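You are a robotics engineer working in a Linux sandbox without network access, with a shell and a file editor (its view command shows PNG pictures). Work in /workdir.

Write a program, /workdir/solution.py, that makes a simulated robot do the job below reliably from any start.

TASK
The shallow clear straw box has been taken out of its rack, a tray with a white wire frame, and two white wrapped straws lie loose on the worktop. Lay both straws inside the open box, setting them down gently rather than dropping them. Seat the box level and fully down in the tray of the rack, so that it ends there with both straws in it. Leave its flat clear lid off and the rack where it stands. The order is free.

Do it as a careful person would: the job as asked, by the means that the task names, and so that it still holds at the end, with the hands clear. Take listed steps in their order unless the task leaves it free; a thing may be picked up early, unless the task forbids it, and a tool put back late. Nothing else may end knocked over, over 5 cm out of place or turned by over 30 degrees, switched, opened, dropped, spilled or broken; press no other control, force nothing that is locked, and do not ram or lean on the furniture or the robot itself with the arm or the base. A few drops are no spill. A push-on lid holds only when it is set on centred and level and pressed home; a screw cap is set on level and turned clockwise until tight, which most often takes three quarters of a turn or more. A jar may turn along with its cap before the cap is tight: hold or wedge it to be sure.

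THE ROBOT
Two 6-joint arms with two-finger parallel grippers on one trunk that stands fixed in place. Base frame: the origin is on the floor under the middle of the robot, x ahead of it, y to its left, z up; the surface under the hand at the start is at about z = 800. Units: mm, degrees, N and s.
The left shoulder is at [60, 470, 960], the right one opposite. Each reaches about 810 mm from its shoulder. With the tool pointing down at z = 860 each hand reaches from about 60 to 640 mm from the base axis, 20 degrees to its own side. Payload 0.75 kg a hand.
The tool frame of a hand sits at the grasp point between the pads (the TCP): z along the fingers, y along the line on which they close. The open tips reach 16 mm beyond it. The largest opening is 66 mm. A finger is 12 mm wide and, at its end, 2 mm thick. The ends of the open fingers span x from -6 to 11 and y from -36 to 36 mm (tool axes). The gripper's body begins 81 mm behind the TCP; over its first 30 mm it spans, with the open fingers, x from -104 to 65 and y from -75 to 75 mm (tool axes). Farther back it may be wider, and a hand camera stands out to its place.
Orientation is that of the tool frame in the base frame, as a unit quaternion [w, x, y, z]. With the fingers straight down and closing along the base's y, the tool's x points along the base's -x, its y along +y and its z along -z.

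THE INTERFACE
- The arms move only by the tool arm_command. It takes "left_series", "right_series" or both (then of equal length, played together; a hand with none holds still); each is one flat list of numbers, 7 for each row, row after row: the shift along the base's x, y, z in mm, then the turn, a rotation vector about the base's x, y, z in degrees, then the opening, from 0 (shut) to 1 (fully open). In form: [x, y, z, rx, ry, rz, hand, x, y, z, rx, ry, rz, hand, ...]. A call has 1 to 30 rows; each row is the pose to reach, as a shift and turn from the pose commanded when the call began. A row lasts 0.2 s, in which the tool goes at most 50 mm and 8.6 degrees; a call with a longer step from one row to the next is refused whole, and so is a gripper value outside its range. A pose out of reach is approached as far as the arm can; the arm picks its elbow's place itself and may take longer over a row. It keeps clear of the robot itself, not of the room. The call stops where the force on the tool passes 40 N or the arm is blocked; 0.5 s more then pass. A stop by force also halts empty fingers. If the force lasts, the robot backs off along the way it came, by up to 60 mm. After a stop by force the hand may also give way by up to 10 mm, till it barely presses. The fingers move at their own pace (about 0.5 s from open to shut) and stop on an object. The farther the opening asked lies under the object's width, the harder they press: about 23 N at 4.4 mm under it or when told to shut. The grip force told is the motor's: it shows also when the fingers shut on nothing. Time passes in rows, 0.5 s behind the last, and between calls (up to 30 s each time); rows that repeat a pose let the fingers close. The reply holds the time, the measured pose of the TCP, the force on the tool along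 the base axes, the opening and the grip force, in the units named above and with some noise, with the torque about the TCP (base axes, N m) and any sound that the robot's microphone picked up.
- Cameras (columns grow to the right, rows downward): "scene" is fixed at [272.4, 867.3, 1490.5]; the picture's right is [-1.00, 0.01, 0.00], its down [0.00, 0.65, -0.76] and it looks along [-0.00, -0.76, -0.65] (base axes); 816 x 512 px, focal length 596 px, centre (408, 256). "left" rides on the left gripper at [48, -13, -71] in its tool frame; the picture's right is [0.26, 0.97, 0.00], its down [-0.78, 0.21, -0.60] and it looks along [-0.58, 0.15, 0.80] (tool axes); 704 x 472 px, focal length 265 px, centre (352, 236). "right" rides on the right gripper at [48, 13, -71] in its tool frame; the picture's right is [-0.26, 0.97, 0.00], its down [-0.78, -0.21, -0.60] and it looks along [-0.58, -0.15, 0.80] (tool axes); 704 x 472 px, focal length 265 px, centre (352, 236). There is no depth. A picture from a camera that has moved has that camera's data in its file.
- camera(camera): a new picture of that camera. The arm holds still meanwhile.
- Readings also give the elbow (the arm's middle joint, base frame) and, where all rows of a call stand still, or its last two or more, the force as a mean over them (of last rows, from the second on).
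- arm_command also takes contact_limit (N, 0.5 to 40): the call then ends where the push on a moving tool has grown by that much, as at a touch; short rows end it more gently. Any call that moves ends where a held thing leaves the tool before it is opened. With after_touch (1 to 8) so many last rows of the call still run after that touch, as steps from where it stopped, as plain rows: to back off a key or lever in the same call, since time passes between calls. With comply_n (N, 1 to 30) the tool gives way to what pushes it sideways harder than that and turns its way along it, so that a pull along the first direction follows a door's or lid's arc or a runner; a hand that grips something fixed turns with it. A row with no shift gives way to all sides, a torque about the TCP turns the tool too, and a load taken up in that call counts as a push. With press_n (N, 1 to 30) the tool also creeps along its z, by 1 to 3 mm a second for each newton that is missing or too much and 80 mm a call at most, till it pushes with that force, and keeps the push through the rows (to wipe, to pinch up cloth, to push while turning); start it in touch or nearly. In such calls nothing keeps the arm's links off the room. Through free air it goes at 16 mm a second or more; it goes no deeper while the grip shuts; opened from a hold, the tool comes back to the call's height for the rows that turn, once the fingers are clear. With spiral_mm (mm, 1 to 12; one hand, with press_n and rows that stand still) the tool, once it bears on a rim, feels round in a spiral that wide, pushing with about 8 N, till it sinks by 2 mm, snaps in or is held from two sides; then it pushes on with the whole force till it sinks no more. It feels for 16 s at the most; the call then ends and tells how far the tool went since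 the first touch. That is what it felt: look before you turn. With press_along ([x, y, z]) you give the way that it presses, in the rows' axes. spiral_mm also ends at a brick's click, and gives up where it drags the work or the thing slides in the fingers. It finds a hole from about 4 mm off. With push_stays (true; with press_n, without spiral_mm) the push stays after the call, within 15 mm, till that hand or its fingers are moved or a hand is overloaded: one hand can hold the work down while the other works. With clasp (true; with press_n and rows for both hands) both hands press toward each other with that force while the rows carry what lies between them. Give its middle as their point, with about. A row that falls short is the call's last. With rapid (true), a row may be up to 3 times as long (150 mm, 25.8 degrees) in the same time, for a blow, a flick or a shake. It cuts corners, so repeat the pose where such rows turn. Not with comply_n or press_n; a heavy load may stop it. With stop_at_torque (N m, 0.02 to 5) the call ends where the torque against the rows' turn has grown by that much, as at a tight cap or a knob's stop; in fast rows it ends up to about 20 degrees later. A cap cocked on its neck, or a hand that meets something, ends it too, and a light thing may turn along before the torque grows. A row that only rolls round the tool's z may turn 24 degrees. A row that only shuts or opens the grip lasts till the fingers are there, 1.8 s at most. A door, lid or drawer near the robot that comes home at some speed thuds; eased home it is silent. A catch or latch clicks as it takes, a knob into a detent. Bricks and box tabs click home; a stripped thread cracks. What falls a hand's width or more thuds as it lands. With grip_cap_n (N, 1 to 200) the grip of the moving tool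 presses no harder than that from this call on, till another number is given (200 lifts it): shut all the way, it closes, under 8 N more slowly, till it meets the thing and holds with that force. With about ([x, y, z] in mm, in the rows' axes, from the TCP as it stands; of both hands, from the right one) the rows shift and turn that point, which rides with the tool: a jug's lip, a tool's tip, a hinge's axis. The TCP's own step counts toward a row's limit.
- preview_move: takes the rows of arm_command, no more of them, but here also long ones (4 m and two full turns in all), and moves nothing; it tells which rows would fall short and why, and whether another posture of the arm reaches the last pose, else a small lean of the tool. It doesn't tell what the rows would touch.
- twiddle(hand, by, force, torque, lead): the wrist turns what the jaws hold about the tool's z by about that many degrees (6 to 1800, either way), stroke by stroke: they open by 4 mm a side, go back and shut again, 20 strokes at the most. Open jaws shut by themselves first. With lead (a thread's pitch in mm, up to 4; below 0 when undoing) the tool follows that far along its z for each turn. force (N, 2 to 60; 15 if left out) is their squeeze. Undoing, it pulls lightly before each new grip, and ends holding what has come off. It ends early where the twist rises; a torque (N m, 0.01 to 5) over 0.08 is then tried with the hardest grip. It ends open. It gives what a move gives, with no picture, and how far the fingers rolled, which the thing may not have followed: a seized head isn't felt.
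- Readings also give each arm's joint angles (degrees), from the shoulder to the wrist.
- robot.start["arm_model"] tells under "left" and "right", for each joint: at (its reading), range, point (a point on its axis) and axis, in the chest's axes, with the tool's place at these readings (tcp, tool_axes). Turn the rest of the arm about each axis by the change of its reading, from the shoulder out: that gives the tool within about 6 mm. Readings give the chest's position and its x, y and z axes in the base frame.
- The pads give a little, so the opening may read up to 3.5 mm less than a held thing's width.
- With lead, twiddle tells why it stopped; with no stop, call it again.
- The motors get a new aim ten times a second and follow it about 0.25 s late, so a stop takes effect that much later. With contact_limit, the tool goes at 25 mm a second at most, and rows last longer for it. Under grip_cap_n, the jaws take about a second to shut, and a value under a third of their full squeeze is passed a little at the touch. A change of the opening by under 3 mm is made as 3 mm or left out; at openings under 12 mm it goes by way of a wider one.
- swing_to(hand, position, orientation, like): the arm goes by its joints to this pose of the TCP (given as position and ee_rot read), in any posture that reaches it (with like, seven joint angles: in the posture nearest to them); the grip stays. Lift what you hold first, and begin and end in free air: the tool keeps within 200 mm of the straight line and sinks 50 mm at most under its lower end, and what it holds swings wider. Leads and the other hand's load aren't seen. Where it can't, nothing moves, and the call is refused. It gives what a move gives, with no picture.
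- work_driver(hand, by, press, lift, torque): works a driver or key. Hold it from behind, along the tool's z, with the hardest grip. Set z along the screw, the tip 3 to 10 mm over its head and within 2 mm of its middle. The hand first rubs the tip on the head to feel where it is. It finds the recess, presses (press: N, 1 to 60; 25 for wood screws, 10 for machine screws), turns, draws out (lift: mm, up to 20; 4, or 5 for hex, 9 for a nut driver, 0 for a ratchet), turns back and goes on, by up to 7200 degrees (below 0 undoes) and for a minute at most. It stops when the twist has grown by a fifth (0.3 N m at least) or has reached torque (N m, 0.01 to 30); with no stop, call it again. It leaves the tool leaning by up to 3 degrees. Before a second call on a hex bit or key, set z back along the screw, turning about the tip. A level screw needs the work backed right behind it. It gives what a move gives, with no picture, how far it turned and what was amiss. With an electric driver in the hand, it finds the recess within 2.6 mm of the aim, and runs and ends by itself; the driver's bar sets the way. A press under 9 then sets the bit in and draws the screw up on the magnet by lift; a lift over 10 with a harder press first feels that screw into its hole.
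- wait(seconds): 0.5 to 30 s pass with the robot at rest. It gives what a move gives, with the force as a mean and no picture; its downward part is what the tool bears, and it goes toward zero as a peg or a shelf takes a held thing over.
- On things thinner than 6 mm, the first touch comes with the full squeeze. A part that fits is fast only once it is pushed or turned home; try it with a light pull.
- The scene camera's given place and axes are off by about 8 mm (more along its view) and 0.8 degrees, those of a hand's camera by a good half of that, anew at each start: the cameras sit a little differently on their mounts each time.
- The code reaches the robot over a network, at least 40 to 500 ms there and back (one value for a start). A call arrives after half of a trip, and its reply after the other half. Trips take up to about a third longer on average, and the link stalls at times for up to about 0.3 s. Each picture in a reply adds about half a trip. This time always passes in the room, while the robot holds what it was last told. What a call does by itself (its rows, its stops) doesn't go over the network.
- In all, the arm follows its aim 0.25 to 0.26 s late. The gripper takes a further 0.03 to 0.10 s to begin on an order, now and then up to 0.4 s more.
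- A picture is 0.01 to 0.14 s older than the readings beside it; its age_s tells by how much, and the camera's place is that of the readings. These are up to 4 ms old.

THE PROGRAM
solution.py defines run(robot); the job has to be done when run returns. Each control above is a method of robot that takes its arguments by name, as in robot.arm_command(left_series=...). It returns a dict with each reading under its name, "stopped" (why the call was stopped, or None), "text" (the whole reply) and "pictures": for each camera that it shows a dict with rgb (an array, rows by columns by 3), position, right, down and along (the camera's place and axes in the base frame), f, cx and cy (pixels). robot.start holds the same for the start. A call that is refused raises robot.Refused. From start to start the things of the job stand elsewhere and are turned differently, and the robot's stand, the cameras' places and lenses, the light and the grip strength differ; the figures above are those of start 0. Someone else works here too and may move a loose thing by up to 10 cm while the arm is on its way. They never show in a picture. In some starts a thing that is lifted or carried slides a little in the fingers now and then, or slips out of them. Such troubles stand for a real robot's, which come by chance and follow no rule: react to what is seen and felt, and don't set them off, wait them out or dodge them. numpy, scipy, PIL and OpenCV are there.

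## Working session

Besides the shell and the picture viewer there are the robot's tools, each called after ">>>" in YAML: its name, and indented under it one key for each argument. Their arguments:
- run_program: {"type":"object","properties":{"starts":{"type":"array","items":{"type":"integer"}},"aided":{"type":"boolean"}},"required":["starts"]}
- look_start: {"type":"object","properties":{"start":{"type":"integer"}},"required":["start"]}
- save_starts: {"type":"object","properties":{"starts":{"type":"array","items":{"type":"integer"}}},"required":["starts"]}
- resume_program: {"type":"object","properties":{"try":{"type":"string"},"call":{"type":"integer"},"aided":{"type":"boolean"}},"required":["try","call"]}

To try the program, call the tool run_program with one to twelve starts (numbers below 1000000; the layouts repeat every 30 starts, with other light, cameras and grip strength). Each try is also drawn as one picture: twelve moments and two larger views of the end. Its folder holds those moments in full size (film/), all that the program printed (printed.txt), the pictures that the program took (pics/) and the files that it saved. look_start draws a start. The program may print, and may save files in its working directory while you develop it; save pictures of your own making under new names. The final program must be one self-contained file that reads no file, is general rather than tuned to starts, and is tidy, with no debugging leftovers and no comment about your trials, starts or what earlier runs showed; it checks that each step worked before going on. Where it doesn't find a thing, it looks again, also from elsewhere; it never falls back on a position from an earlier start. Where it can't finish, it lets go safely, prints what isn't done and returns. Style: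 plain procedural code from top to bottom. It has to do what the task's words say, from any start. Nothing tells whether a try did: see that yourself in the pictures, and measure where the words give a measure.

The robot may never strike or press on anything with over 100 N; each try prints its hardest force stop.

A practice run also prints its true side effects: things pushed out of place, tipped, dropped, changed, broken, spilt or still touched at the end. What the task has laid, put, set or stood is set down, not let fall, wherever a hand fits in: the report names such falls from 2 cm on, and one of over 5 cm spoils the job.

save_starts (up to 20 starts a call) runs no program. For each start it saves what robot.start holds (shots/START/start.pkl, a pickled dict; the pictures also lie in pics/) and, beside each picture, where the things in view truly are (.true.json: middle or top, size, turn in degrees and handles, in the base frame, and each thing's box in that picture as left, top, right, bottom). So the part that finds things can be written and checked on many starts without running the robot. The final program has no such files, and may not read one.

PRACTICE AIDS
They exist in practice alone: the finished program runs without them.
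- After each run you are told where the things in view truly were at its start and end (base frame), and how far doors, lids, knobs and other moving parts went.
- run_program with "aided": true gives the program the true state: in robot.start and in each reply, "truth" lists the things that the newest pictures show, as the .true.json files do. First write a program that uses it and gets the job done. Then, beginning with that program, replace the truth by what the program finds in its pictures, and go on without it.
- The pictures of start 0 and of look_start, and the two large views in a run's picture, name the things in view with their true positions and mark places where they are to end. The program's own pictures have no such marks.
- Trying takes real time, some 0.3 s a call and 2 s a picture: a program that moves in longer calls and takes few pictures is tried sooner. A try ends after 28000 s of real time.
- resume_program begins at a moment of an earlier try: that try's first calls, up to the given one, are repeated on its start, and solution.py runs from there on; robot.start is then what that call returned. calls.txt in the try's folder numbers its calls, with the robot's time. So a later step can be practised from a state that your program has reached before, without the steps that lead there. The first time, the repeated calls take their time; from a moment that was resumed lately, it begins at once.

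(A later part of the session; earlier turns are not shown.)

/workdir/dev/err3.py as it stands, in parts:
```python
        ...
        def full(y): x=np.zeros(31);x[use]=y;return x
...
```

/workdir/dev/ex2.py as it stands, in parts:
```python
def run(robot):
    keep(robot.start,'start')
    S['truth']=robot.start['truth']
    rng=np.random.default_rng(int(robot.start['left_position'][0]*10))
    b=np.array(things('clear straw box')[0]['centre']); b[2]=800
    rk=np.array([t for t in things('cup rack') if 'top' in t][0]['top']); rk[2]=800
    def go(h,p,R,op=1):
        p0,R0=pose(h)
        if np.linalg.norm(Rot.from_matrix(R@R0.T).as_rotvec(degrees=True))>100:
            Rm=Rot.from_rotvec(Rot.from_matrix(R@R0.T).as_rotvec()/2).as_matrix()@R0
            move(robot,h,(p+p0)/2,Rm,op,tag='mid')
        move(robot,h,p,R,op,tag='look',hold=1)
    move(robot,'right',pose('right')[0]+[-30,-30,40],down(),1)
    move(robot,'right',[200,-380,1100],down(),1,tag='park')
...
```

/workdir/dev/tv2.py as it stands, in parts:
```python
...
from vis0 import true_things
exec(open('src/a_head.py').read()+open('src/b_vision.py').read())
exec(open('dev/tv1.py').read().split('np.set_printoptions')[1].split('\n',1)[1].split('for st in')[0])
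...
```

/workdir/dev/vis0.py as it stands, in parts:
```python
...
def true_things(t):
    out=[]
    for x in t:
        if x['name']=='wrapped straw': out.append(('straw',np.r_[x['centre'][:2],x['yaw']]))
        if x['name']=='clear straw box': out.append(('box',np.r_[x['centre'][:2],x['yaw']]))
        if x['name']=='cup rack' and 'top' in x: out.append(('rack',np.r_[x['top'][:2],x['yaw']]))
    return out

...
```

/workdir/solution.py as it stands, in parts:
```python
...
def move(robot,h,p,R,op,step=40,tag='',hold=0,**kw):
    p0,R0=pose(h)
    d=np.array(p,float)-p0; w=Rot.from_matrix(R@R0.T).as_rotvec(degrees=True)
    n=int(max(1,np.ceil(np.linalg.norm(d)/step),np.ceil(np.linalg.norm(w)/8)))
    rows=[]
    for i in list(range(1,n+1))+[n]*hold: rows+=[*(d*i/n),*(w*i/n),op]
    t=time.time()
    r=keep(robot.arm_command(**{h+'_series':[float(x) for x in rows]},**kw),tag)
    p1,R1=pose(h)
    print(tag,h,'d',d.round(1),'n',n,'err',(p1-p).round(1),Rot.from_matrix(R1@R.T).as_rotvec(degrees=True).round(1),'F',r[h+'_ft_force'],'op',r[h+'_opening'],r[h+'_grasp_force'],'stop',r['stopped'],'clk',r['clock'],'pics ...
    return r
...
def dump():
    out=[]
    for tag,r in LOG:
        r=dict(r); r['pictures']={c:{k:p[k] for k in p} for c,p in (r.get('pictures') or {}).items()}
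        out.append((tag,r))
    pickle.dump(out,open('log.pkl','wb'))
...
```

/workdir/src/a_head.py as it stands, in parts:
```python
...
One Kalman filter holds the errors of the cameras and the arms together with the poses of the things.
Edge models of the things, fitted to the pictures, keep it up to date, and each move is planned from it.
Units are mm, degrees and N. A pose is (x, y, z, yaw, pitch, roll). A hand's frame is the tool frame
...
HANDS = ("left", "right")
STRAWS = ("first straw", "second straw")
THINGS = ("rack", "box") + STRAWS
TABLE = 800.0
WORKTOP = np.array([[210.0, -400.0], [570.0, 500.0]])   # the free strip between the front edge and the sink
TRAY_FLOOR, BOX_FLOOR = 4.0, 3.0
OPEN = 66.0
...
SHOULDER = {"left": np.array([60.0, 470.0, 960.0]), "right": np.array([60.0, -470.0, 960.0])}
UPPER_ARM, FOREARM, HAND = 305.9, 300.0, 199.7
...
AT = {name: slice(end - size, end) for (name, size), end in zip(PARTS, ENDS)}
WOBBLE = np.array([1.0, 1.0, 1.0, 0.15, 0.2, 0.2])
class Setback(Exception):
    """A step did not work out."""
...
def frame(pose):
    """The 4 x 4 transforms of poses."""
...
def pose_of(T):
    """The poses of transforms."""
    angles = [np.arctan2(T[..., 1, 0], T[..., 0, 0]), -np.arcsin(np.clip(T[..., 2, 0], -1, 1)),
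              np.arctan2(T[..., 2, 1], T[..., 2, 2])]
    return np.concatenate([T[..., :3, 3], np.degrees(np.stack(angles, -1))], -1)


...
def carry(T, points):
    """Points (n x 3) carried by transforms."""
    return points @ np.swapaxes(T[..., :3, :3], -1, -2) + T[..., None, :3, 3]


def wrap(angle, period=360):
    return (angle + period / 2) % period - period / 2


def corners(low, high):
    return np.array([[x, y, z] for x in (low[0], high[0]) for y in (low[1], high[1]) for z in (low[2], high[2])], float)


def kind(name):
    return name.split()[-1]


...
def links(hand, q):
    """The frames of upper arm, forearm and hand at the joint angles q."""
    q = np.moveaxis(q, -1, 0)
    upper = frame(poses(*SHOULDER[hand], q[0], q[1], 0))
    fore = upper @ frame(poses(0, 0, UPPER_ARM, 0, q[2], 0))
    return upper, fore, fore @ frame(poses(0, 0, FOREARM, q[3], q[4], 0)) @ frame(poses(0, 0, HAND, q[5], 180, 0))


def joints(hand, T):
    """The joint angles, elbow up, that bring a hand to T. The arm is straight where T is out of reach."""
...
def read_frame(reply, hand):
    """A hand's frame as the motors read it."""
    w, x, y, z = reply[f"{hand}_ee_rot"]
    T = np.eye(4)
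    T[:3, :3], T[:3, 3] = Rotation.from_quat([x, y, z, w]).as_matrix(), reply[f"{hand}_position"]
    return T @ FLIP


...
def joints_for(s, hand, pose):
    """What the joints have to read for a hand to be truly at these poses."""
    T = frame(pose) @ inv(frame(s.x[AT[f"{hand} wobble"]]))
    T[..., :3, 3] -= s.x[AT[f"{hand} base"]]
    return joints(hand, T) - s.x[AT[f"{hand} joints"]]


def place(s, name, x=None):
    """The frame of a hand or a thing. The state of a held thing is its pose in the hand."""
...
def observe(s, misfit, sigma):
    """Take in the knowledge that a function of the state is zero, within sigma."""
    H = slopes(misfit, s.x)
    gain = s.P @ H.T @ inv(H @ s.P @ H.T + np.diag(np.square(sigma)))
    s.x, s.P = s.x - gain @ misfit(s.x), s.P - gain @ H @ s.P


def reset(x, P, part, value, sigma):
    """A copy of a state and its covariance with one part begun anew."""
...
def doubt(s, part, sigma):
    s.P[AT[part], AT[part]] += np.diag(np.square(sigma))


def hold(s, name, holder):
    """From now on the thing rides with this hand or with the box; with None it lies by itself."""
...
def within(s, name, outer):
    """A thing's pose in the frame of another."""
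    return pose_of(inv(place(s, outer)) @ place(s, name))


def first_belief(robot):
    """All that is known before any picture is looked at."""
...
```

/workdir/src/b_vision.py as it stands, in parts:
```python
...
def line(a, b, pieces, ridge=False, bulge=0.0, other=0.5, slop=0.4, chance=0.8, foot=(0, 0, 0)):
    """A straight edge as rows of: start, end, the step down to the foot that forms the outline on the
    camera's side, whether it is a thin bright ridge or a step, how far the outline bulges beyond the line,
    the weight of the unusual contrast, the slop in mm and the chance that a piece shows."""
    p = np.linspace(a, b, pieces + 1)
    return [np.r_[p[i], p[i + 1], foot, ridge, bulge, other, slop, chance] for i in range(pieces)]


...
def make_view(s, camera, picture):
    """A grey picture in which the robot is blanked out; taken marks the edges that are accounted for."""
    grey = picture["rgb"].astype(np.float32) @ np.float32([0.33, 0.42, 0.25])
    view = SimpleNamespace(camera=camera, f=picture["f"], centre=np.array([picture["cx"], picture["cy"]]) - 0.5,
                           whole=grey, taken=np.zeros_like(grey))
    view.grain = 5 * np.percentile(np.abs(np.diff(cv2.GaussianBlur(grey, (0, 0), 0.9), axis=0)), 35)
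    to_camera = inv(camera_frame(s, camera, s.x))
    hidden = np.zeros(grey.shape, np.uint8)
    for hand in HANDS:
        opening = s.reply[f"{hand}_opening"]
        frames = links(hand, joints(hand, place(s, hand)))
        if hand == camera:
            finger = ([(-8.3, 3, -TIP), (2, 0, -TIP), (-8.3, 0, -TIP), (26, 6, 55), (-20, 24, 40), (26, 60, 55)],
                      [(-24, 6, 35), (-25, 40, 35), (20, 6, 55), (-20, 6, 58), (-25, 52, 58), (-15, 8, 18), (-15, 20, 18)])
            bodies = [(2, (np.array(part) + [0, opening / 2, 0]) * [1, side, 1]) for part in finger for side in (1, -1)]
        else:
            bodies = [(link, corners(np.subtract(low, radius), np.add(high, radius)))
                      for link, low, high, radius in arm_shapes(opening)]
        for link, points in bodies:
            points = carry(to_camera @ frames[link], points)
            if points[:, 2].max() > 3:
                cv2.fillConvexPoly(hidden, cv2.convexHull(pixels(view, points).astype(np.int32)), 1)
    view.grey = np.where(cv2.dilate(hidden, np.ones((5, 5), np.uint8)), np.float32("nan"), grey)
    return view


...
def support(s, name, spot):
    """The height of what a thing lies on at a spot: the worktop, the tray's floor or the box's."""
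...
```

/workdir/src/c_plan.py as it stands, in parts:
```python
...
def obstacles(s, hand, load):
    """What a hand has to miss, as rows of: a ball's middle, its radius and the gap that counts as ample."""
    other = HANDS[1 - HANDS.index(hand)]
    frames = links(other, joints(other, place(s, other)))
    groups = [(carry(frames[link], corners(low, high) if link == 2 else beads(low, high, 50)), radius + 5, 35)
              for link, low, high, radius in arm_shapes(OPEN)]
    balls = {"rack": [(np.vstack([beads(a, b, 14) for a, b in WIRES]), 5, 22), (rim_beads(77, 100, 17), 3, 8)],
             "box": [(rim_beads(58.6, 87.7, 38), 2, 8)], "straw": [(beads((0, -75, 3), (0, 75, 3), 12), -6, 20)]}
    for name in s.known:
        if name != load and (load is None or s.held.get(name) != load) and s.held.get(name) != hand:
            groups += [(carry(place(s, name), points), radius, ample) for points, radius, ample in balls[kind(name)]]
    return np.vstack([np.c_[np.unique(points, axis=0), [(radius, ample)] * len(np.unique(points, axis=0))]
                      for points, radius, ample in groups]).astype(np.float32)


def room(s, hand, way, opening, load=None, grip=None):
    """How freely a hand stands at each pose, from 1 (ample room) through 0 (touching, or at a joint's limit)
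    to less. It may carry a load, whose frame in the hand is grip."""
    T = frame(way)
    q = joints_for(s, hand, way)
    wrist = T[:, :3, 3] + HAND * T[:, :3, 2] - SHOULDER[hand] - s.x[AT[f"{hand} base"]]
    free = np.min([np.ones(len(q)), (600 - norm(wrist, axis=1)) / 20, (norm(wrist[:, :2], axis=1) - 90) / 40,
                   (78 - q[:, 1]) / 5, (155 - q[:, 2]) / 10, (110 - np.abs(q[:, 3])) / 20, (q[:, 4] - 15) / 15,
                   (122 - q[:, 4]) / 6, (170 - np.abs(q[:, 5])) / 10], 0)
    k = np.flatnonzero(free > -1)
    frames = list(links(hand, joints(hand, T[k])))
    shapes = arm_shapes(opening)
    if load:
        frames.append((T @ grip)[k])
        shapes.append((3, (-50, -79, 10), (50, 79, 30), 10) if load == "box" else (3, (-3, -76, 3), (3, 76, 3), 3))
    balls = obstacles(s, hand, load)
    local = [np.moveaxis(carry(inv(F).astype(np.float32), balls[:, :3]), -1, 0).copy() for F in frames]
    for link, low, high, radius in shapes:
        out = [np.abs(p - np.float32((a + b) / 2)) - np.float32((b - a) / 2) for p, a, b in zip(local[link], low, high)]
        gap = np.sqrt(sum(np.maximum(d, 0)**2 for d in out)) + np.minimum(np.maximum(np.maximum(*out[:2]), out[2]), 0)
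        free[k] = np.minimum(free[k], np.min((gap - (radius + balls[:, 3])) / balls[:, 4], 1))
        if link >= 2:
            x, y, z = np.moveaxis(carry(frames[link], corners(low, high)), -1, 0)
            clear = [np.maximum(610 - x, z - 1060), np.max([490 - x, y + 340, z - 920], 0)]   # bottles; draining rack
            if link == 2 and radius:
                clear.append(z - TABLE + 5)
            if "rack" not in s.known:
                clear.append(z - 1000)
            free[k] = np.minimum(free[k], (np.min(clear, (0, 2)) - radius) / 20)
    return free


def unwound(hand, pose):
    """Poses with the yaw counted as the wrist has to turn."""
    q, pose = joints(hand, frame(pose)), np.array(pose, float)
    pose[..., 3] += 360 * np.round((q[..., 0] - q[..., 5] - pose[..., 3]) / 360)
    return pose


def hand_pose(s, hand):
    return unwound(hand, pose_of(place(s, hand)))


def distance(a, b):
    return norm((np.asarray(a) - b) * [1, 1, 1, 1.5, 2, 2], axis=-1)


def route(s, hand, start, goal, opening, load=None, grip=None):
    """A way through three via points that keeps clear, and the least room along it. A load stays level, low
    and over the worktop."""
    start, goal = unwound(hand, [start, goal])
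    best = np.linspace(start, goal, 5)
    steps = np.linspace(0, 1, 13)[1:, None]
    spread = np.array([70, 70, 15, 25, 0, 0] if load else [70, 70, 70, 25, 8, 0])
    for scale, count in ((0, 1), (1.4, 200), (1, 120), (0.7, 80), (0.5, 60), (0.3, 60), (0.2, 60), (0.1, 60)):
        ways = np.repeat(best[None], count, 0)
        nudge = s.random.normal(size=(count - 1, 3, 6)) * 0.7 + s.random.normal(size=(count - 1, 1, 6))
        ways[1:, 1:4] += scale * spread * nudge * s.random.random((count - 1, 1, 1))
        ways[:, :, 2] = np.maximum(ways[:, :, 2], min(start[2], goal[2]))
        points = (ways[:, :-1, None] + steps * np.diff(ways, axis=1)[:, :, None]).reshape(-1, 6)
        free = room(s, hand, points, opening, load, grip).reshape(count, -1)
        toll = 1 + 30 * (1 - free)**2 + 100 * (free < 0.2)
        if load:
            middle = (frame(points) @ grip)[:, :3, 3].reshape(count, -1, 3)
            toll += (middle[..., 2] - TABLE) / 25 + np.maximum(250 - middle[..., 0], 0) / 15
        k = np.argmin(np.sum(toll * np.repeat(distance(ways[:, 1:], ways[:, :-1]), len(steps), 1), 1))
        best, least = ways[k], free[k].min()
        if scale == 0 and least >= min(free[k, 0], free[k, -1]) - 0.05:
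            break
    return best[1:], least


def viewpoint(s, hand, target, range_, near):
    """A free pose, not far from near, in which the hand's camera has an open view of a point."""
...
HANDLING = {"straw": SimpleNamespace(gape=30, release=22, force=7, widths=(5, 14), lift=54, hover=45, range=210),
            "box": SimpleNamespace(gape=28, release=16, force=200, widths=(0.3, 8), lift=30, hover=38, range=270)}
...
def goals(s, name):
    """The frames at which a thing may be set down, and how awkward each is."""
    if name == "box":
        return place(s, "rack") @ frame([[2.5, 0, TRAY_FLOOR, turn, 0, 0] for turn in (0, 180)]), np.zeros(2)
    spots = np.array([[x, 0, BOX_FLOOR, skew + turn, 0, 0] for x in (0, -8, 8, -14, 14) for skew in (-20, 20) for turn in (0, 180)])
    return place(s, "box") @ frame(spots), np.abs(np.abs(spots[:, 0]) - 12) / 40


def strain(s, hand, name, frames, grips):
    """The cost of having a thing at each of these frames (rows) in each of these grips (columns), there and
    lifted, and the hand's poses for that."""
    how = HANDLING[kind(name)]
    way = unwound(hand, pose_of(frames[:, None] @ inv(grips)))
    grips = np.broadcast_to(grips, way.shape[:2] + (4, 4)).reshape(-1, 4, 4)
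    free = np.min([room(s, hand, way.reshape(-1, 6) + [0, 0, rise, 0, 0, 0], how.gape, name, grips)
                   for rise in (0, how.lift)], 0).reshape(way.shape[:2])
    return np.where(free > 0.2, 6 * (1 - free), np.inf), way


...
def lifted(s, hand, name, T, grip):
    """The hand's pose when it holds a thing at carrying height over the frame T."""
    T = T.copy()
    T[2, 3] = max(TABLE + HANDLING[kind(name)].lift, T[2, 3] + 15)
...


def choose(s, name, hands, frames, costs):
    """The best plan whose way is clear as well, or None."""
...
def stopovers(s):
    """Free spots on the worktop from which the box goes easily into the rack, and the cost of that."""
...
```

View /workdir/dev/v.png

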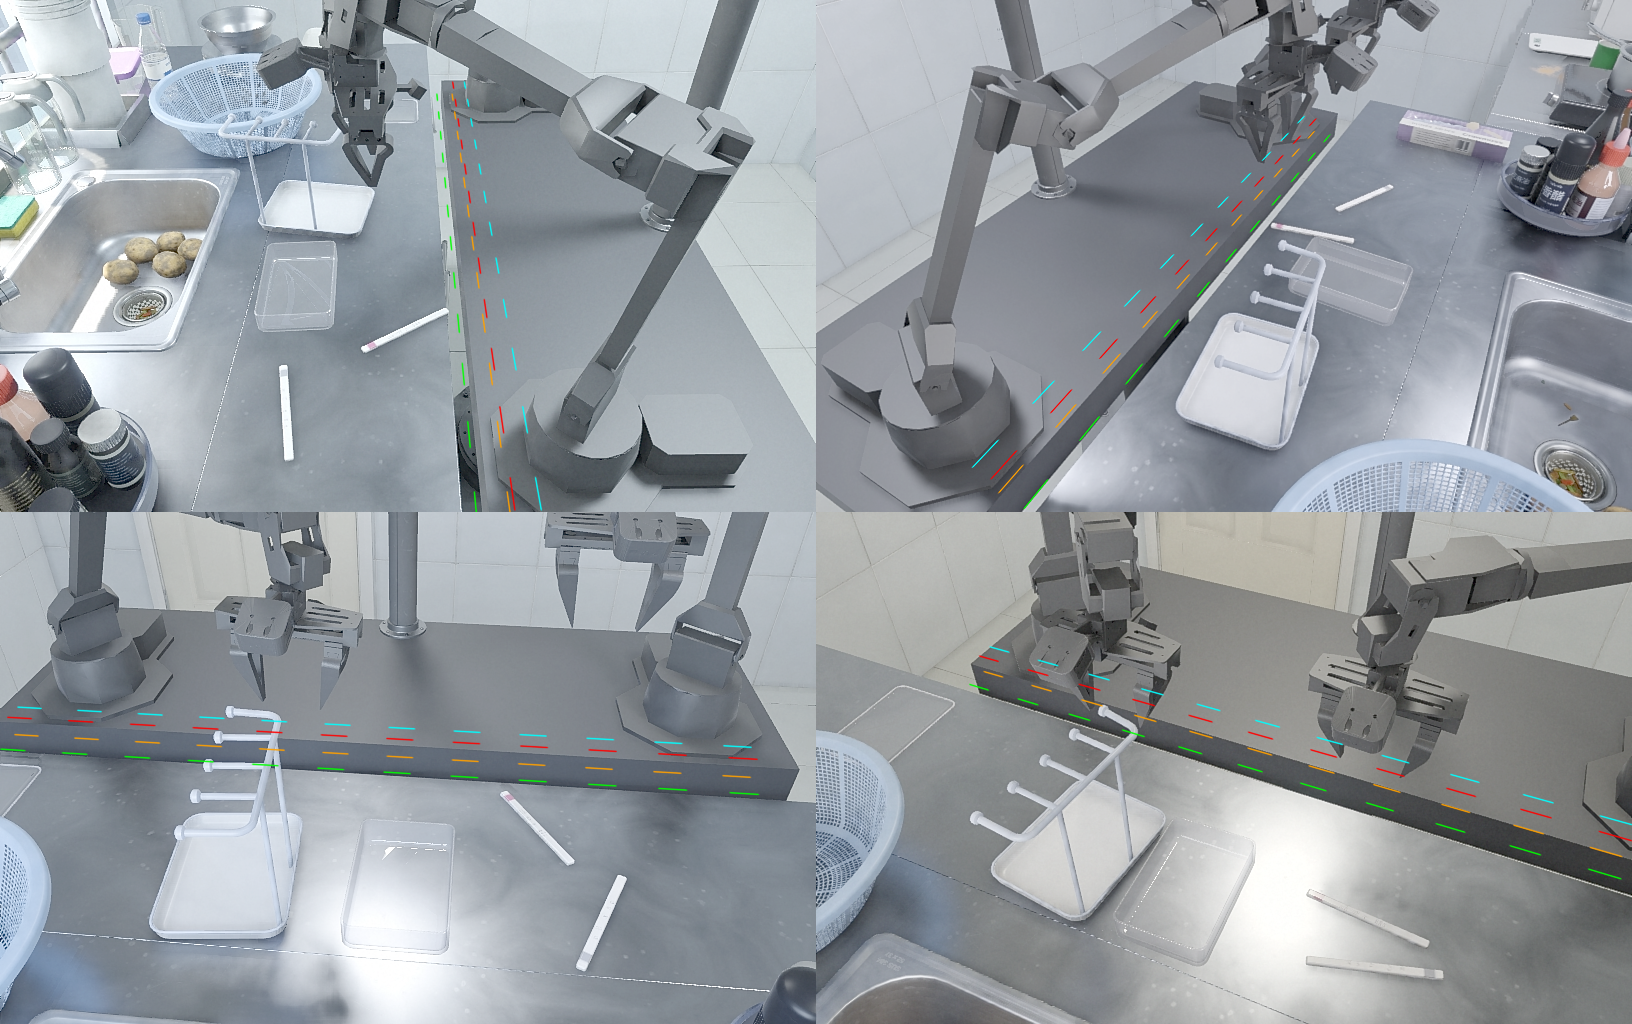

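```bash
cd /workdir; python - <<'E'
a=open('src/a_head.py').read()
a=a.replace("[[210.0, -400.0]","[[225.0, -400.0]")
open('src/a_head.py','w').write(a)
c=open('src/c_plan.py').read()
c=c.replace('''            clear = [np.maximum(610 - x, z - 1060), np.max([490 - x, y + 340, z - 920], 0)]   # bottles; draining rack
''','''            clear = [np.maximum(x - 170, z - 826),                  # the robot's own platform
                     np.maximum(610 - x, z - 1060),                 # the sink and what stands beside it
                     np.max([490 - x, y + 340, z - 920], 0)]
''')
c=c.replace('''            free[k] = np.minimum(free[k], (np.min(clear, (0, 2)) - radius) / 20)''','''            free[k] = np.minimum(free[k], (np.min(clear, (0, 2)) - radius) / 18)''')
c=c.replace('''    free = np.min([room(s, hand, way.reshape(-1, 6) + [0, 0, rise, 0, 0, 0], how.gape, name, grips)
                   for rise in (0, how.lift)], 0).reshape(way.shape[:2])
''','''    low = room(s, hand, way.reshape(-1, 6), how.release, name)
    free = np.minimum(low, room(s, hand, way.reshape(-1, 6) + [0, 0, how.lift, 0, 0, 0], how.gape, name, grips))
    free = free.reshape(way.shape[:2])
''')
c=c.replace('''    if load:
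        frames.append((T @ grip)[k])''','''    if grip is not None:
        frames.append((T @ grip)[k])''')
c=c.replace("It may carry a load, whose frame in the hand is grip.","A load is no obstacle to it; given the load's frame in the hand, grip, it needs room as well.")
c=c.replace("np.abs(np.abs(spots[:, 0]) - 12) / 40","(14 - np.abs(spots[:, 0])) / 20")
c=c.replace("(0, 75, 3), 12), -6, 20)","(0, 75, 3), 12), -20, 30)")
c=c.replace("np.maximum(250 - middle[..., 0], 0) / 15","np.maximum(260 - middle[..., 0], 0) / 10")
open('src/c_plan.py','w').write(c)
E
cat > src/d_move.py <<'E'
# ---------------------------------------------------------------- moving

def friction(q):
    """How far each joint's command has to lead before the joint follows."""
    reach = UPPER_ARM * np.sin(np.radians(q[1])) + FOREARM * np.sin(np.radians(q[1] + q[2]))
    return np.array([0.16, 0.1 + 0.0025 * reach, 0.5, 0.15, 0.3, 0.2])


def send(s, hand, commands, opening, **options):
    """Play joint commands as rows of arm_command, and take in the readings."""
    chain = [s.command[hand]]
    for q in commands:
        step = inv(links(hand, chain[-1])[2]) @ links(hand, q)[2]
        parts = max(norm(step[:3, 3]) / 45, np.degrees(Rotation.from_matrix(step[:3, :3]).magnitude()) / 7.8)
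        chain += list(np.linspace(chain[-1], q, int(parts) + 2)[1:])
    s.opening[hand] = opening
    for first in range(1, len(chain), 30):
        T = links(hand, np.array(chain[first - 1:first + 30]))[2]
        turns = Rotation.from_matrix(T[1:, :3, :3] @ T[0, :3, :3].T).as_rotvec(degrees=True)
        rows = np.c_[T[1:, :3, 3] - T[0, :3, 3], turns, np.full(len(turns), opening / OPEN)]
        s.reply = s.robot.arm_command(**{f"{hand}_series": rows.ravel().tolist()}, **options)
        s.command[hand] = chain[first - 1 + len(rows)]
        for arm in HANDS:
            q, part = joints(arm, read_frame(s.reply, arm)), AT[f"{arm} wobble"]
            kept = np.exp(-norm((q - s.q[arm]) / [40, 40, 40, 80, 80, 160]))
            s.q[arm] = q
            s.x[part] *= kept
            s.P[part] *= kept
            s.P[:, part] *= kept
            doubt(s, f"{arm} wobble", WOBBLE * np.sqrt(1 - kept**2))
        if s.reply["stopped"]:
            s.command[hand] = s.q[hand] + s.sag[hand]
            raise Setback(f"the {hand} arm was stopped: {s.reply['stopped']}")


def move(s, hand, way, pace=22.0, touching=False):
    """Move a hand through poses, pace mm in a row. Each joint's command leads by its friction and is eased
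    back at the end. After a move through free air, what is left over counts as the joint's sag."""
    way = unwound(hand, np.vstack([hand_pose(s, hand), way]))
    legs = np.diff(way, axis=0)
    marks = np.cumsum(np.r_[0, np.maximum(norm(legs[:, :3], axis=1), 3.5 * norm(legs[:, 3:], axis=1)) + 1e-6])
    count = int(marks[-1] / pace) + 3
    steps = np.cumsum(np.min([np.ones(count), np.arange(1, count + 1) / 2, np.arange(count, 0, -1) / 3], 0))
    aims = joints_for(s, hand, np.stack([np.interp(steps / steps[-1] * marks[-1], marks, column) for column in way.T], 1))
    lead, commands = np.zeros(6), []
    for before, q in zip([s.q[hand], *aims], aims):
        lead = np.clip(lead + (q - before) / 0.2, -1, 1)
        commands.append(q + s.sag[hand] + lead * friction(q))
    send(s, hand, commands + [commands[-1]] * 2 + [aims[-1] + s.sag[hand]], s.opening[hand])
    if not touching:
        s.sag[hand] = s.command[hand] - s.q[hand]


def settle(s, hand, pose, tolerance=2.0):
    """Move to a pose close by, and correct until the hand is there."""
    for _ in range(3):
        if distance(unwound(hand, pose), hand_pose(s, hand)) > tolerance:
            move(s, hand, [pose], pace=10)


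def fingers(s, hand, opening, force=200):
    send(s, hand, [s.command[hand]] * (6 if opening == 0 else 2), opening, grip_cap_n=force)


def travel(s, hand, goal, load=None):
    """Move a hand to a pose along a clear way."""
    start = hand_pose(s, hand)
    grip = frame(s.x[AT[load]]) if load else None
    opening = s.reply[f"{hand}_opening"]
    way, least = route(s, hand, start, goal, opening, load, grip)
    if least < min(0.1, room(s, hand, start[None], opening, load, grip)[0] - 0.05):
        raise Setback(f"there is no clear way for the {hand} hand")
    move(s, hand, way, pace=22 if least > 0.7 else 12)


def park(s, hand):
    """Take a hand out of the way, to where its camera overlooks the worktop."""
    side = 1 if hand == "left" else -1
    pose = np.array([230, 400 * side, 1090, -55 * side, -15, 0])
    if distance(pose, hand_pose(s, hand)) > 30:
        travel(s, hand, pose)
    if s.opening[hand] < OPEN:
        fingers(s, hand, OPEN)


def rise(s, hand, height):
    """Lift a hand straight up, or as near to that as there is room for."""
    start = hand_pose(s, hand)
    ends = start + [[x, y, z, 0, 0, 0] for z in (height, 0.7 * height) for x in (0, -8, 8) for y in (0, -8, 8)]
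    free = room(s, hand, ends, s.reply[f"{hand}_opening"])
    move(s, hand, [ends[np.argmax(np.minimum(free, 0.5))]], pace=10)


E
cat > src/e_job.py <<'E'
# ---------------------------------------------------------------- the job

def inside(s, straw):
    """Whether a straw lies in the box, all of it under the rim."""
    ends = carry(frame(within(s, straw, "box")), np.array([[0, -76, 0], [0, 76, 0]]))
    return bool(np.all(np.abs(ends) < [60, 89, 22]))


def seated(s):
    """Whether the box stands level on the tray's floor."""
    feet = carry(frame(within(s, "box", "rack")), corners((-55, -84, 0), (55, 84, 0)))
    return bool(np.all(np.abs(feet - [0, 0, TRAY_FLOOR]) < [72, 94, 6]))


def sort_straws(s):
    """Straws that lie in the box go where the box goes."""
    for straw in STRAWS:
        if {straw, "box"} <= s.known and s.held.get(straw) not in HANDS:
            hold(s, straw, "box" if inside(s, straw) else None)


def inspect(s, name, hand=None, near=None):
    """Look closely at where a thing is believed to be, with the hand that gets the nearer view."""
    target = place(s, name)[:3, 3] + [0, 0, 20]
    range_ = 330 if name == "rack" else HANDLING[kind(name)].range
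    hand = hand or min(HANDS, key=lambda arm: norm(SHOULDER[arm] - target))
    travel(s, hand, viewpoint(s, hand, target, range_, hand_pose(s, hand) if near is None else near))
    if s.opening[hand] < OPEN:
        fingers(s, hand, OPEN)
    seen = look(s, [hand, "scene"], hunt=[name])
    sort_straws(s)
    return name in seen


def survey(s, names):
    """Find these things, from the parked hands and then from along the worktop."""
    for hand in HANDS:
        park(s, hand)
    missing = set(names) - look(s, ["scene", *HANDS], hunt=names)
    for hand, x, y in (("left", 400, 250), ("left", 400, 50), ("right", 380, -180), ("left", 330, 380), ("left", 480, 180)):
        if missing:
            s.known -= missing - {"rack"}
            travel(s, hand, viewpoint(s, hand, np.array([x, y, TABLE]), 300, hand_pose(s, hand)))
            missing -= look(s, ["scene", hand], hunt=missing)
            park(s, hand)
    sort_straws(s)
    if missing:
        raise Setback("not found: " + ", ".join(sorted(missing)))


def gripped(s, hand, name):
    narrow, wide = HANDLING[kind(name)].widths
    return narrow < s.reply[f"{hand}_opening"] < wide


def pick_up(s, name, hand, grip):
    """Take a thing in this grip, after a close look at it, and lift it."""
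    how = HANDLING[kind(name)]
    up = np.array([0, 0, how.hover, 0, 0, 0])
    planned = pose_of(place(s, name) @ inv(grip))
    if not inspect(s, name, hand, unwound(hand, planned + up)):
        raise Setback(f"the {name} is not to be seen")
    for _ in range(2):
        pose = unwound(hand, pose_of(place(s, name) @ inv(grip)))
        if distance(pose, unwound(hand, planned)) > 25:
            return False
        travel(s, hand, pose + up)
        look(s, [hand, "scene"], hunt=[name])
        if distance(unwound(hand, pose_of(place(s, name) @ inv(grip))), pose) < 8:
            break
    else:
        return False
    pose = unwound(hand, pose_of(place(s, name) @ inv(grip)))
    fingers(s, hand, how.gape)
    settle(s, hand, pose + 0.6 * up)
    if name == "box":
        settle(s, hand, pose)
    else:
        move(s, hand, [pose + 0.15 * up], pace=8)
        move(s, hand, [pose], pace=4, touching=True)
        for _ in range(2):
            gap = hand_pose(s, hand)[2] - pose[2]
            if gap > 1.2:
                move(s, hand, [pose - [0, 0, gap, 0, 0, 0]], pace=4, touching=True)
    s.handled.add(name)
    fingers(s, hand, 0, how.force)
    if not gripped(s, hand, name):
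        raise Setback(f"the fingers closed beside the {name}")
    taken_in(s, name, hand, grip)
    move(s, hand, [lifted(s, hand, name, place(s, name), frame(s.x[AT[name]]))], pace=8)
    if not gripped(s, hand, name):
        raise Setback(f"the {name} slipped out of the fingers")
    return True


def taken_in(s, name, hand, grip):
    """The closing fingers have centred the thing between them and turned it in line."""
    hold(s, name, hand)
    doubt(s, name, [1, 6, 1, 4, 1.5, 1.5])
    pads = inv(grip)
    observe(s, lambda x: pose_of(frame(x[..., AT[name]]) @ pads)[..., [1, 3]], [0.7, 0.7])


def set_down(s, name, hand, spot, base):
    """Bring the held thing over a spot in the frame of base, line it up by sight and lower it until it rests."""
    how = HANDLING[kind(name)]
    helper = HANDS[1 - HANDS.index(hand)]
    cameras = [hand, "scene"]

    def above():
        return lifted(s, hand, name, place(s, base) @ spot, frame(s.x[AT[name]]))

    for attempt in range(5):
        if attempt == 0 or distance(above(), hand_pose(s, hand)) > 20:
            travel(s, hand, above(), name)
        settle(s, hand, above())
        if name == "box" and helper not in cameras:
            travel(s, helper, viewpoint(s, helper, place(s, name)[:3, 3] + [0, 0, 20], how.range, hand_pose(s, helper)))
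            cameras.insert(1, helper)
        if not gripped(s, hand, name):
            raise Setback(f"the {name} slipped out of the fingers")
        loosen(s, name, 1 if attempt == 0 else 0.3)
        look(s, cameras, hunt=[base] if attempt == 0 else [])
        if distance(above(), hand_pose(s, hand)) < 5:
            break
    pose = unwound(hand, pose_of(place(s, base) @ spot @ inv(frame(s.x[AT[name]]))))
    if room(s, hand, np.array([pose, above()]), how.release, name).min() < 0:
        raise Setback(f"there is no room to set the {name} down")
    settle(s, hand, above())
    settle(s, hand, pose + [0, 0, 10, 0, 0, 0], 3)
    move(s, hand, [pose - [0, 0, 1.5, 0, 0, 0]], pace=4, touching=True)
    let_go(s, hand)


def loosen(s, name, much):
    """Allow for a held thing's sliding and turning between the pads."""
    grip = frame(s.x[AT[name]])
    slides = np.diag([5, 0.5, 3, 0.7, 4, 2]) * much
    change = wrap(pose_of(frame(1e-3 * slides) @ grip) - s.x[AT[name]]) / 1e-3
    s.P[AT[name], AT[name]] += change.T @ change


def let_go(s, hand):
    """Open the fingers a little and lift them clear of what they held."""
    loads = [name for name in THINGS if s.held.get(name) == hand]
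    for name in loads:
        hold(s, name, None)
        pose = s.x[AT[name]]
        rest = [*pose[:2], support(s, name, pose), pose[3], 0, 0]
        s.x, s.P = reset(s.x, s.P, name, rest, [4, 4, 3, 3, 2, 2])
    fingers(s, hand, HANDLING[kind(loads[0])].release if loads else max(s.opening[hand], 20))
    if hand_pose(s, hand)[2] < TABLE + 75:
        rise(s, hand, TABLE + 80 - hand_pose(s, hand)[2])


def transfer(s, name):
    """Take a straw into the box, or the box into the tray or, failing that, to a spot from which it gets there."""
    base = "rack" if name == "box" else "box"
    frames, costs = goals(s, name)
    plan = choose(s, name, HANDS, frames, costs)
    if name == "box" and (plan is None or plan[0] > 5):
        spots, onward = stopovers(s)
        detour = choose(s, name, HANDS, spots, onward + 2)
        if detour and (plan is None or detour[0] < plan[0]):
            plan, frames = detour, spots
    if plan is None:
        raise Setback(f"there is no way to take the {name} where it belongs")
    _, hand, grip, k = plan
    spot = inv(place(s, base)) @ frames[k]
    park(s, HANDS[1 - HANDS.index(hand)])
    if pick_up(s, name, hand, grip):
        set_down(s, name, hand, spot, base)
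        if not inspect(s, name, hand):
            raise Setback(f"the {name} is not where it was put")


def still_to_do(s):
    if not set(THINGS) <= s.known:
        return list(STRAWS) + ["box"]
    return [straw for straw in STRAWS if not inside(s, straw)] + ["box"] * (not seated(s))


def recover(s):
    """Set down whatever a hand still holds, and open it."""
    for hand in HANDS:
        for name in THINGS:
            if s.held.get(name) == hand and gripped(s, hand, name):
                height = place(s, name)[2, 3] - support(s, name, place(s, name)[:2, 3])
                move(s, hand, [hand_pose(s, hand) - [0, 0, height, 0, 0, 0]], pace=5, touching=True)
        if s.opening[hand] < OPEN:
            let_go(s, hand)


def run(robot):
    s = first_belief(robot)
    for hand in HANDS:
        start = hand_pose(s, hand)
        inward = (SHOULDER[hand] - start[:3])[:2]
        move(s, hand, [start + [*(50 * inward / norm(inward)), np.clip(1080 - start[2], 0, 45), 0, 0, 0]], pace=12)
    unsure = THINGS
    for _ in range(16):
        try:
            if unsure:
                recover(s)
                survey(s, unsure)
                unsure = ()
            if not still_to_do(s):
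                break
            transfer(s, still_to_do(s)[0])
        except (Setback, robot.Refused) as setback:
            print("Setback:", setback)
            unsure = THINGS
    for hand in HANDS:
        park(s, hand)
    print("Not done: " + ", ".join(still_to_do(s)) if still_to_do(s) else "Both straws lie in the box, and the box is seated.")
E
cat > dev/hooks.py <<'E'


# ================================================================ development hooks
import pickle, time, copy
np.set_printoptions(suppress=True, linewidth=200, precision=1)
_LOG=[];_T={'truth':{}};_OUT=open('trace.txt','w')
def _p(*a):
    print(*a,file=_OUT,flush=True)
def _wrap(name,after):
    f=globals()[name]
    def g(*a,**k):
        t=time.process_time()
        try: r=f(*a,**k)
        except Exception as e:
            _p('   !',name,repr(e)[:200]);raise
        after(r,time.process_time()-t,*a,**k);return r
    globals()[name]=g
def _state(s):
    return {k:copy.deepcopy(v) for k,v in vars(s).items() if k not in('robot','reply')}|{'reply':{k:v for k,v in s.reply.items() if k not in('pictures',)}}
def _true(name,truth,est):
    out=[]
    for t in truth or []:
        k={'wrapped straw':'straw','clear straw box':'box'}.get(t['name'],'rack' if t['name']=='cup rack' and 'top' in t else None)
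        if k==kind(name):
            c=np.array(t.get('centre',t.get('top')),float);h={'straw':3,'box':20,'rack':4}[k]
            m=carry(frame(est),np.array([[0,0,h]]))[0]
            out.append(np.r_[m-c,wrap(est[3]-t['yaw'],360 if k=='rack' else 180),t.get('tilt',0)])
    return min(out,key=lambda e:norm(e[:4])) if out else None
class _Robot:
    def __init__(self,r): self.r=r;self.start=r.start;self.Refused=r.Refused;self.pics={};self.n=0
    def camera(self,camera):
        r=self.r.camera(camera=camera);self.n+=1;self.pics[camera]=r['pictures'][camera]
        if r.get('truth'): _T['truth']=_T.get('now',[])+r['truth'];_T['now']=_T['truth']
        return r
    def arm_command(self,**k):
        self.n+=1;return self.r.arm_command(**k)
_look=look;_fit_all=fit_all;_seek=seek
def fit_all(s,views,name,first):
    r=_fit_all(s,views,name,first)
    _T.setdefault('fits',{}).setdefault(name,[]).append('%s%d'%('t' if first.score==0 else '',r.score)+('/%.1f'%r.share if first.score==0 else ''))
    return r
def look(s,cameras,hunt=()):
    before=_state(s);_T['now']=[];_T['fits']={};t=time.process_time()
    seen=_look(s,cameras,hunt)
    _p('#%d LOOK %d'%(s.robot.n,len(_LOG)),cameras,'hunt',list(hunt),'%.1fs'%(time.process_time()-t))
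    for n in THINGS:
        if n in s.known:
            p=pose_of(place(s,n));e=_true(n,_T['truth'],p)
            _p('     %-6s'%n[:6],'seen' if n in seen else '----',p,s.held.get(n,''),' '.join(_T['fits'].get(n,[])),'' if e is None else 'ERR %s'%e)
        elif n in _T['fits']: _p('     %-6s'%n[:6],'unknown',' '.join(_T['fits'][n]))
    pics={c:{k:(cv2.imencode('.png',v[...,::-1])[1] if k=='rgb' else v) for k,v in s.robot.pics[c].items()} for c in cameras}
    _LOG.append(dict(before=before,after=_state(s),pics=pics,cameras=list(cameras),hunt=list(hunt),seen=seen,truth=_T['truth'],n=s.robot.n))
    return seen
def _moved(r,t,s,hand,way,pace=22,touching=False):
    g=unwound(hand,np.array(way)[-1]);_p('#%d move'%s.robot.n,hand[0],g,'err',hand_pose(s,hand)-g,'touch' if touching else '','F',s.reply[hand+'_ft_force'],'op',s.reply[hand+'_opening'],'t',s.reply['clock'])
_wrap('move',_moved)
_wrap('fingers',lambda r,t,s,hand,opening,force=200:_p('#%d fingers'%s.robot.n,hand[0],opening,'->',s.reply[hand+'_opening'],s.reply[hand+'_grasp_force'],hand_pose(s,hand)))
_wrap('choose',lambda r,t,s,name,*a:_p('CHOOSE',name,None if r is None else ('%.1f'%r[0],r[1],pose_of(inv(r[2])),pose_of(a[1][r[3]])),'%.1fs'%t))
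_wrap('route',lambda r,t,s,hand,*a:_p('   route',hand[0],'least %.2f'%r[1],'%.1fs'%t) if r[1]<.8 else None)
_run=run
def run(robot):
    try: _run(_Robot(robot))
    finally: pickle.dump(_LOG,open('looks.pkl','wb'))
E
cat > dev/build.sh <<'E'
#!/bin/bash
cd /workdir
cat src/a_head.py src/b_vision.py src/c_plan.py src/d_move.py src/e_job.py > dev/clean.py
if [ "$1" = dev ]; then cat dev/clean.py dev/hooks.py > solution.py; else cp dev/clean.py solution.py; fi
python -m py_compile solution.py && wc -l solution.py
E
chmod +x dev/build.sh; dev/build.sh dev; export OMP_NUM_THREADS=1 OPENBLAS_NUM_THREADS=1; python dev/tp1.py $(seq 0 14) > dev/o1.txt 2>&1 & python dev/tp1.py $(seq 15 29) > dev/o2.txt 2>&1; wait; cat dev/o1.txt dev/o2.txt | cut -d'|' -f2-
```

```text
1131 solution.py
 sec l 1.7 room 1.0 [ -0.  -1.  90. -15.] | box l 11.5 room -0.9 [-59. -56. -90.  30.] | z 43 xmin 330 turn -283 | stage left 6.2 [304. 102. -76.] 3.2s
 sec l 4.0 room 1.0 [ 0. 25. 90. 30.] | box r 10.5 room 0.3 [59. 56. 90. 30.] | z 46 xmin 274 turn -7 | stage left 6.1 [395. -22.   9.] 11.9s
 sec l 1.7 room 1.0 [  0.  -7. -90.  15.] | box r 9.0 room 0.3 [59.  3. 90. -0.] | z 30 xmin 262 turn -82 | stage left 5.2 [337.  25. -90.] 6.9s
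 sec l 1.7 room 1.0 [  0.  -3. -90.  -0.] | box l 10.4 room 0.3 [-59. -56. -90.  30.] | z 80 xmin 267 turn -14 | stage left 5.9 [338.  90. -84.] 4.3s
 sec l 1.7 room 1.0 [ -0.   1. -90. -15.] | box r 10.6 room 0.3 [-59.  28.  90.  -0.] | z 51 xmin 183 turn 1 | stage left 5.1 [419.  22.  75.] 7.6s
 sec l 1.8 room 1.0 [  0.  -3. -90.  -0.] | box r 8.8 room 0.3 [-59.  -3. -90.  -0.] | z 30 xmin 285 turn 84 | stage right 5.5 [ 398. -102.  -87.] 0.8s
 sec l 1.9 room 1.0 [  0.  -7. -90.  15.] | box r 9.1 room 0.3 [-59.  -3. -90.  -0.] | z 31 xmin 300 turn 190 | stage left 5.1 [327.  68.  43.] 4.0s
 sec l 1.8 room 1.0 [ 0.  3. 90. -0.] | box l 9.7 room 0.3 [-59. -47.  90.  -0.] | z 30 xmin 360 turn 0 | stage left 5.9 [362.  72.  78.] 0.6s
 sec l 1.5 room 1.0 [ -0.   1. -90. -15.] | box r 10.3 room 0.3 [-59. -24.  90. -15.] | z 30 xmin 421 turn -107 | stage left 5.8 [300.  79.  31.] 1.4s
 sec l 1.7 room 1.0 [  0.  -3. -90.  -0.] | box l 10.5 room 0.3 [59. 56. 90. 30.] | z 67 xmin 221 turn -18 | stage left 6.6 [304. 102. -76.] 3.1s
 sec l 1.4 room 1.0 [ -0.  -1.  90. -15.] | box r 10.5 room 0.3 [-59.  54.  90.  15.] | z 49 xmin 250 turn -4 | stage left 5.2 [327.  36.  52.] 6.8s
 sec l 1.7 room 1.0 [ 0.  3. 90. -0.] | box r 10.7 room 0.3 [59. 56. 90. 30.] | z 46 xmin 260 turn -13 | stage left 5.2 [327.  36.  52.] 6.7s
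 sec l 1.7 room 1.0 [ 0.  3. 90. -0.] | box r 9.1 room 0.3 [59.  3. 90. -0.] | z 63 xmin 264 turn 180 | stage left 5.6 [338.  90. -84.] 3.9s
 sec l 1.7 room 1.0 [ -0.  -1.  90. -15.] | box r 11.1 room 0.3 [  4. -88.  -0.  15.] | z 47 xmin 252 turn 6 | stage left 5.6 [291.  78. -49.] 4.9s
 sec l 2.1 room 1.0 [ 0.  3. 90. -0.] | box r 8.9 room 0.3 [-59.   3.  90.  -0.] | z 30 xmin 317 turn 16 | stage left 5.1 [312.  91.  73.] 6.8s
 sec l 2.6 room 1.0 [  0.  -7. -90.  15.] | box r 8.7 room 0.3 [-59.   3.  90.  -0.] | z 30 xmin 302 turn 12 | stage right 5.1 [304. -92. -71.] 2.7s
 sec l 1.5 room 1.0 [ -0.  -1.  90. -15.] | box r 9.0 room 0.3 [-59.   3.  90.  -0.] | z 30 xmin 320 turn -161 | stage left 5.0 [369.  25.  87.] 5.4s
 sec l 1.7 room 1.0 [ 0.  3. 90. -0.] | box l 9.9 room 0.3 [ 59. -25. -90. -30.] | z 30 xmin 377 turn -5 | stage left 5.4 [300.  79.  31.] 1.5s
 sec l 1.9 room 1.0 [  0.  -3. -90.  -0.] | box r 9.9 room 0.3 [-59.  47. -90.  -0.] | z 48 xmin 267 turn -73 | stage left 5.2 [312.  91.  73.] 7.0s
 sec l 1.9 room 1.0 [ 0.  7. 90. 15.] | box r 8.8 room 0.3 [-59.   3.  90.  -0.] | z 31 xmin 288 turn -113 | stage left 5.2 [327.  36.  52.] 6.9s
 sec l 1.5 room 1.0 [ 0.  3. 90. -0.] | box r 8.9 room 0.3 [59.  3. 90. -0.] | z 30 xmin 302 turn 103 | stage left 5.2 [363.  42. -62.] 6.5s
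 sec l 1.9 room 1.0 [ 0.  3. 90. -0.] | box r 9.0 room 0.3 [-59.   3.  90.  -0.] | z 30 xmin 413 turn -174 | stage left 5.1 [304.  53.  51.] 6.0s
 sec l 1.6 room 1.0 [ 0.  7. 90. 15.] | box l 10.7 room 0.3 [59. 56. 90. 30.] | z 69 xmin 158 turn 11 | stage left 5.3 [327.  68.  43.] 3.8s
 sec l 1.6 room 1.0 [  0.  -3. -90.  -0.] | box r 10.8 room 0.3 [  4. -88.  -0.  15.] | z 30 xmin 360 turn 171 | stage left 5.7 [291.  78. -49.] 4.3s
 sec l 2.0 room 1.0 [  0.  -7. -90.  15.] | box r 8.7 room 0.3 [59.  3. 90. -0.] | z 30 xmin 319 turn -78 | stage right 5.1 [337.  25. -90.] 6.7s
 sec l 1.8 room 1.0 [  0.  -7. -90.  15.] | box l 9.3 room 0.3 [-59. -28. -90.  -0.] | z 30 xmin 337 turn -5 | stage left 5.7 [456.  74. -56.] 0.6s
 sec l 1.3 room 1.0 [  0.  -7. -90.  15.] | box r 9.0 room 0.3 [-59.   3.  90.  -0.] | z 30 xmin 280 turn -119 | stage left 5.1 [312.  91.  73.] 6.5s
 sec l 1.9 room 1.0 [ 0.  7. 90. 15.] | box r 9.0 room 0.3 [-59.  -3. -90.  -0.] | z 30 xmin 317 turn 185 | stage left 5.1 [304.  53.  51.] 5.8s
 sec l 1.5 room 1.0 [ -0.  -1.  90. -15.] | box l 10.3 room 0.3 [-59.  24. -90. -15.] | z 32 xmin 300 turn -97 | stage left 6.4 [346. 169.  78.] 6.9s
 sec l 1.5 room 1.0 [ -0.  -1.  90. -15.] | box l 9.8 room 0.3 [ 59. -25. -90. -30.] | z 30 xmin 420 turn 11 | stage left 6.4 [393. 151.  78.] 0.6s
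```

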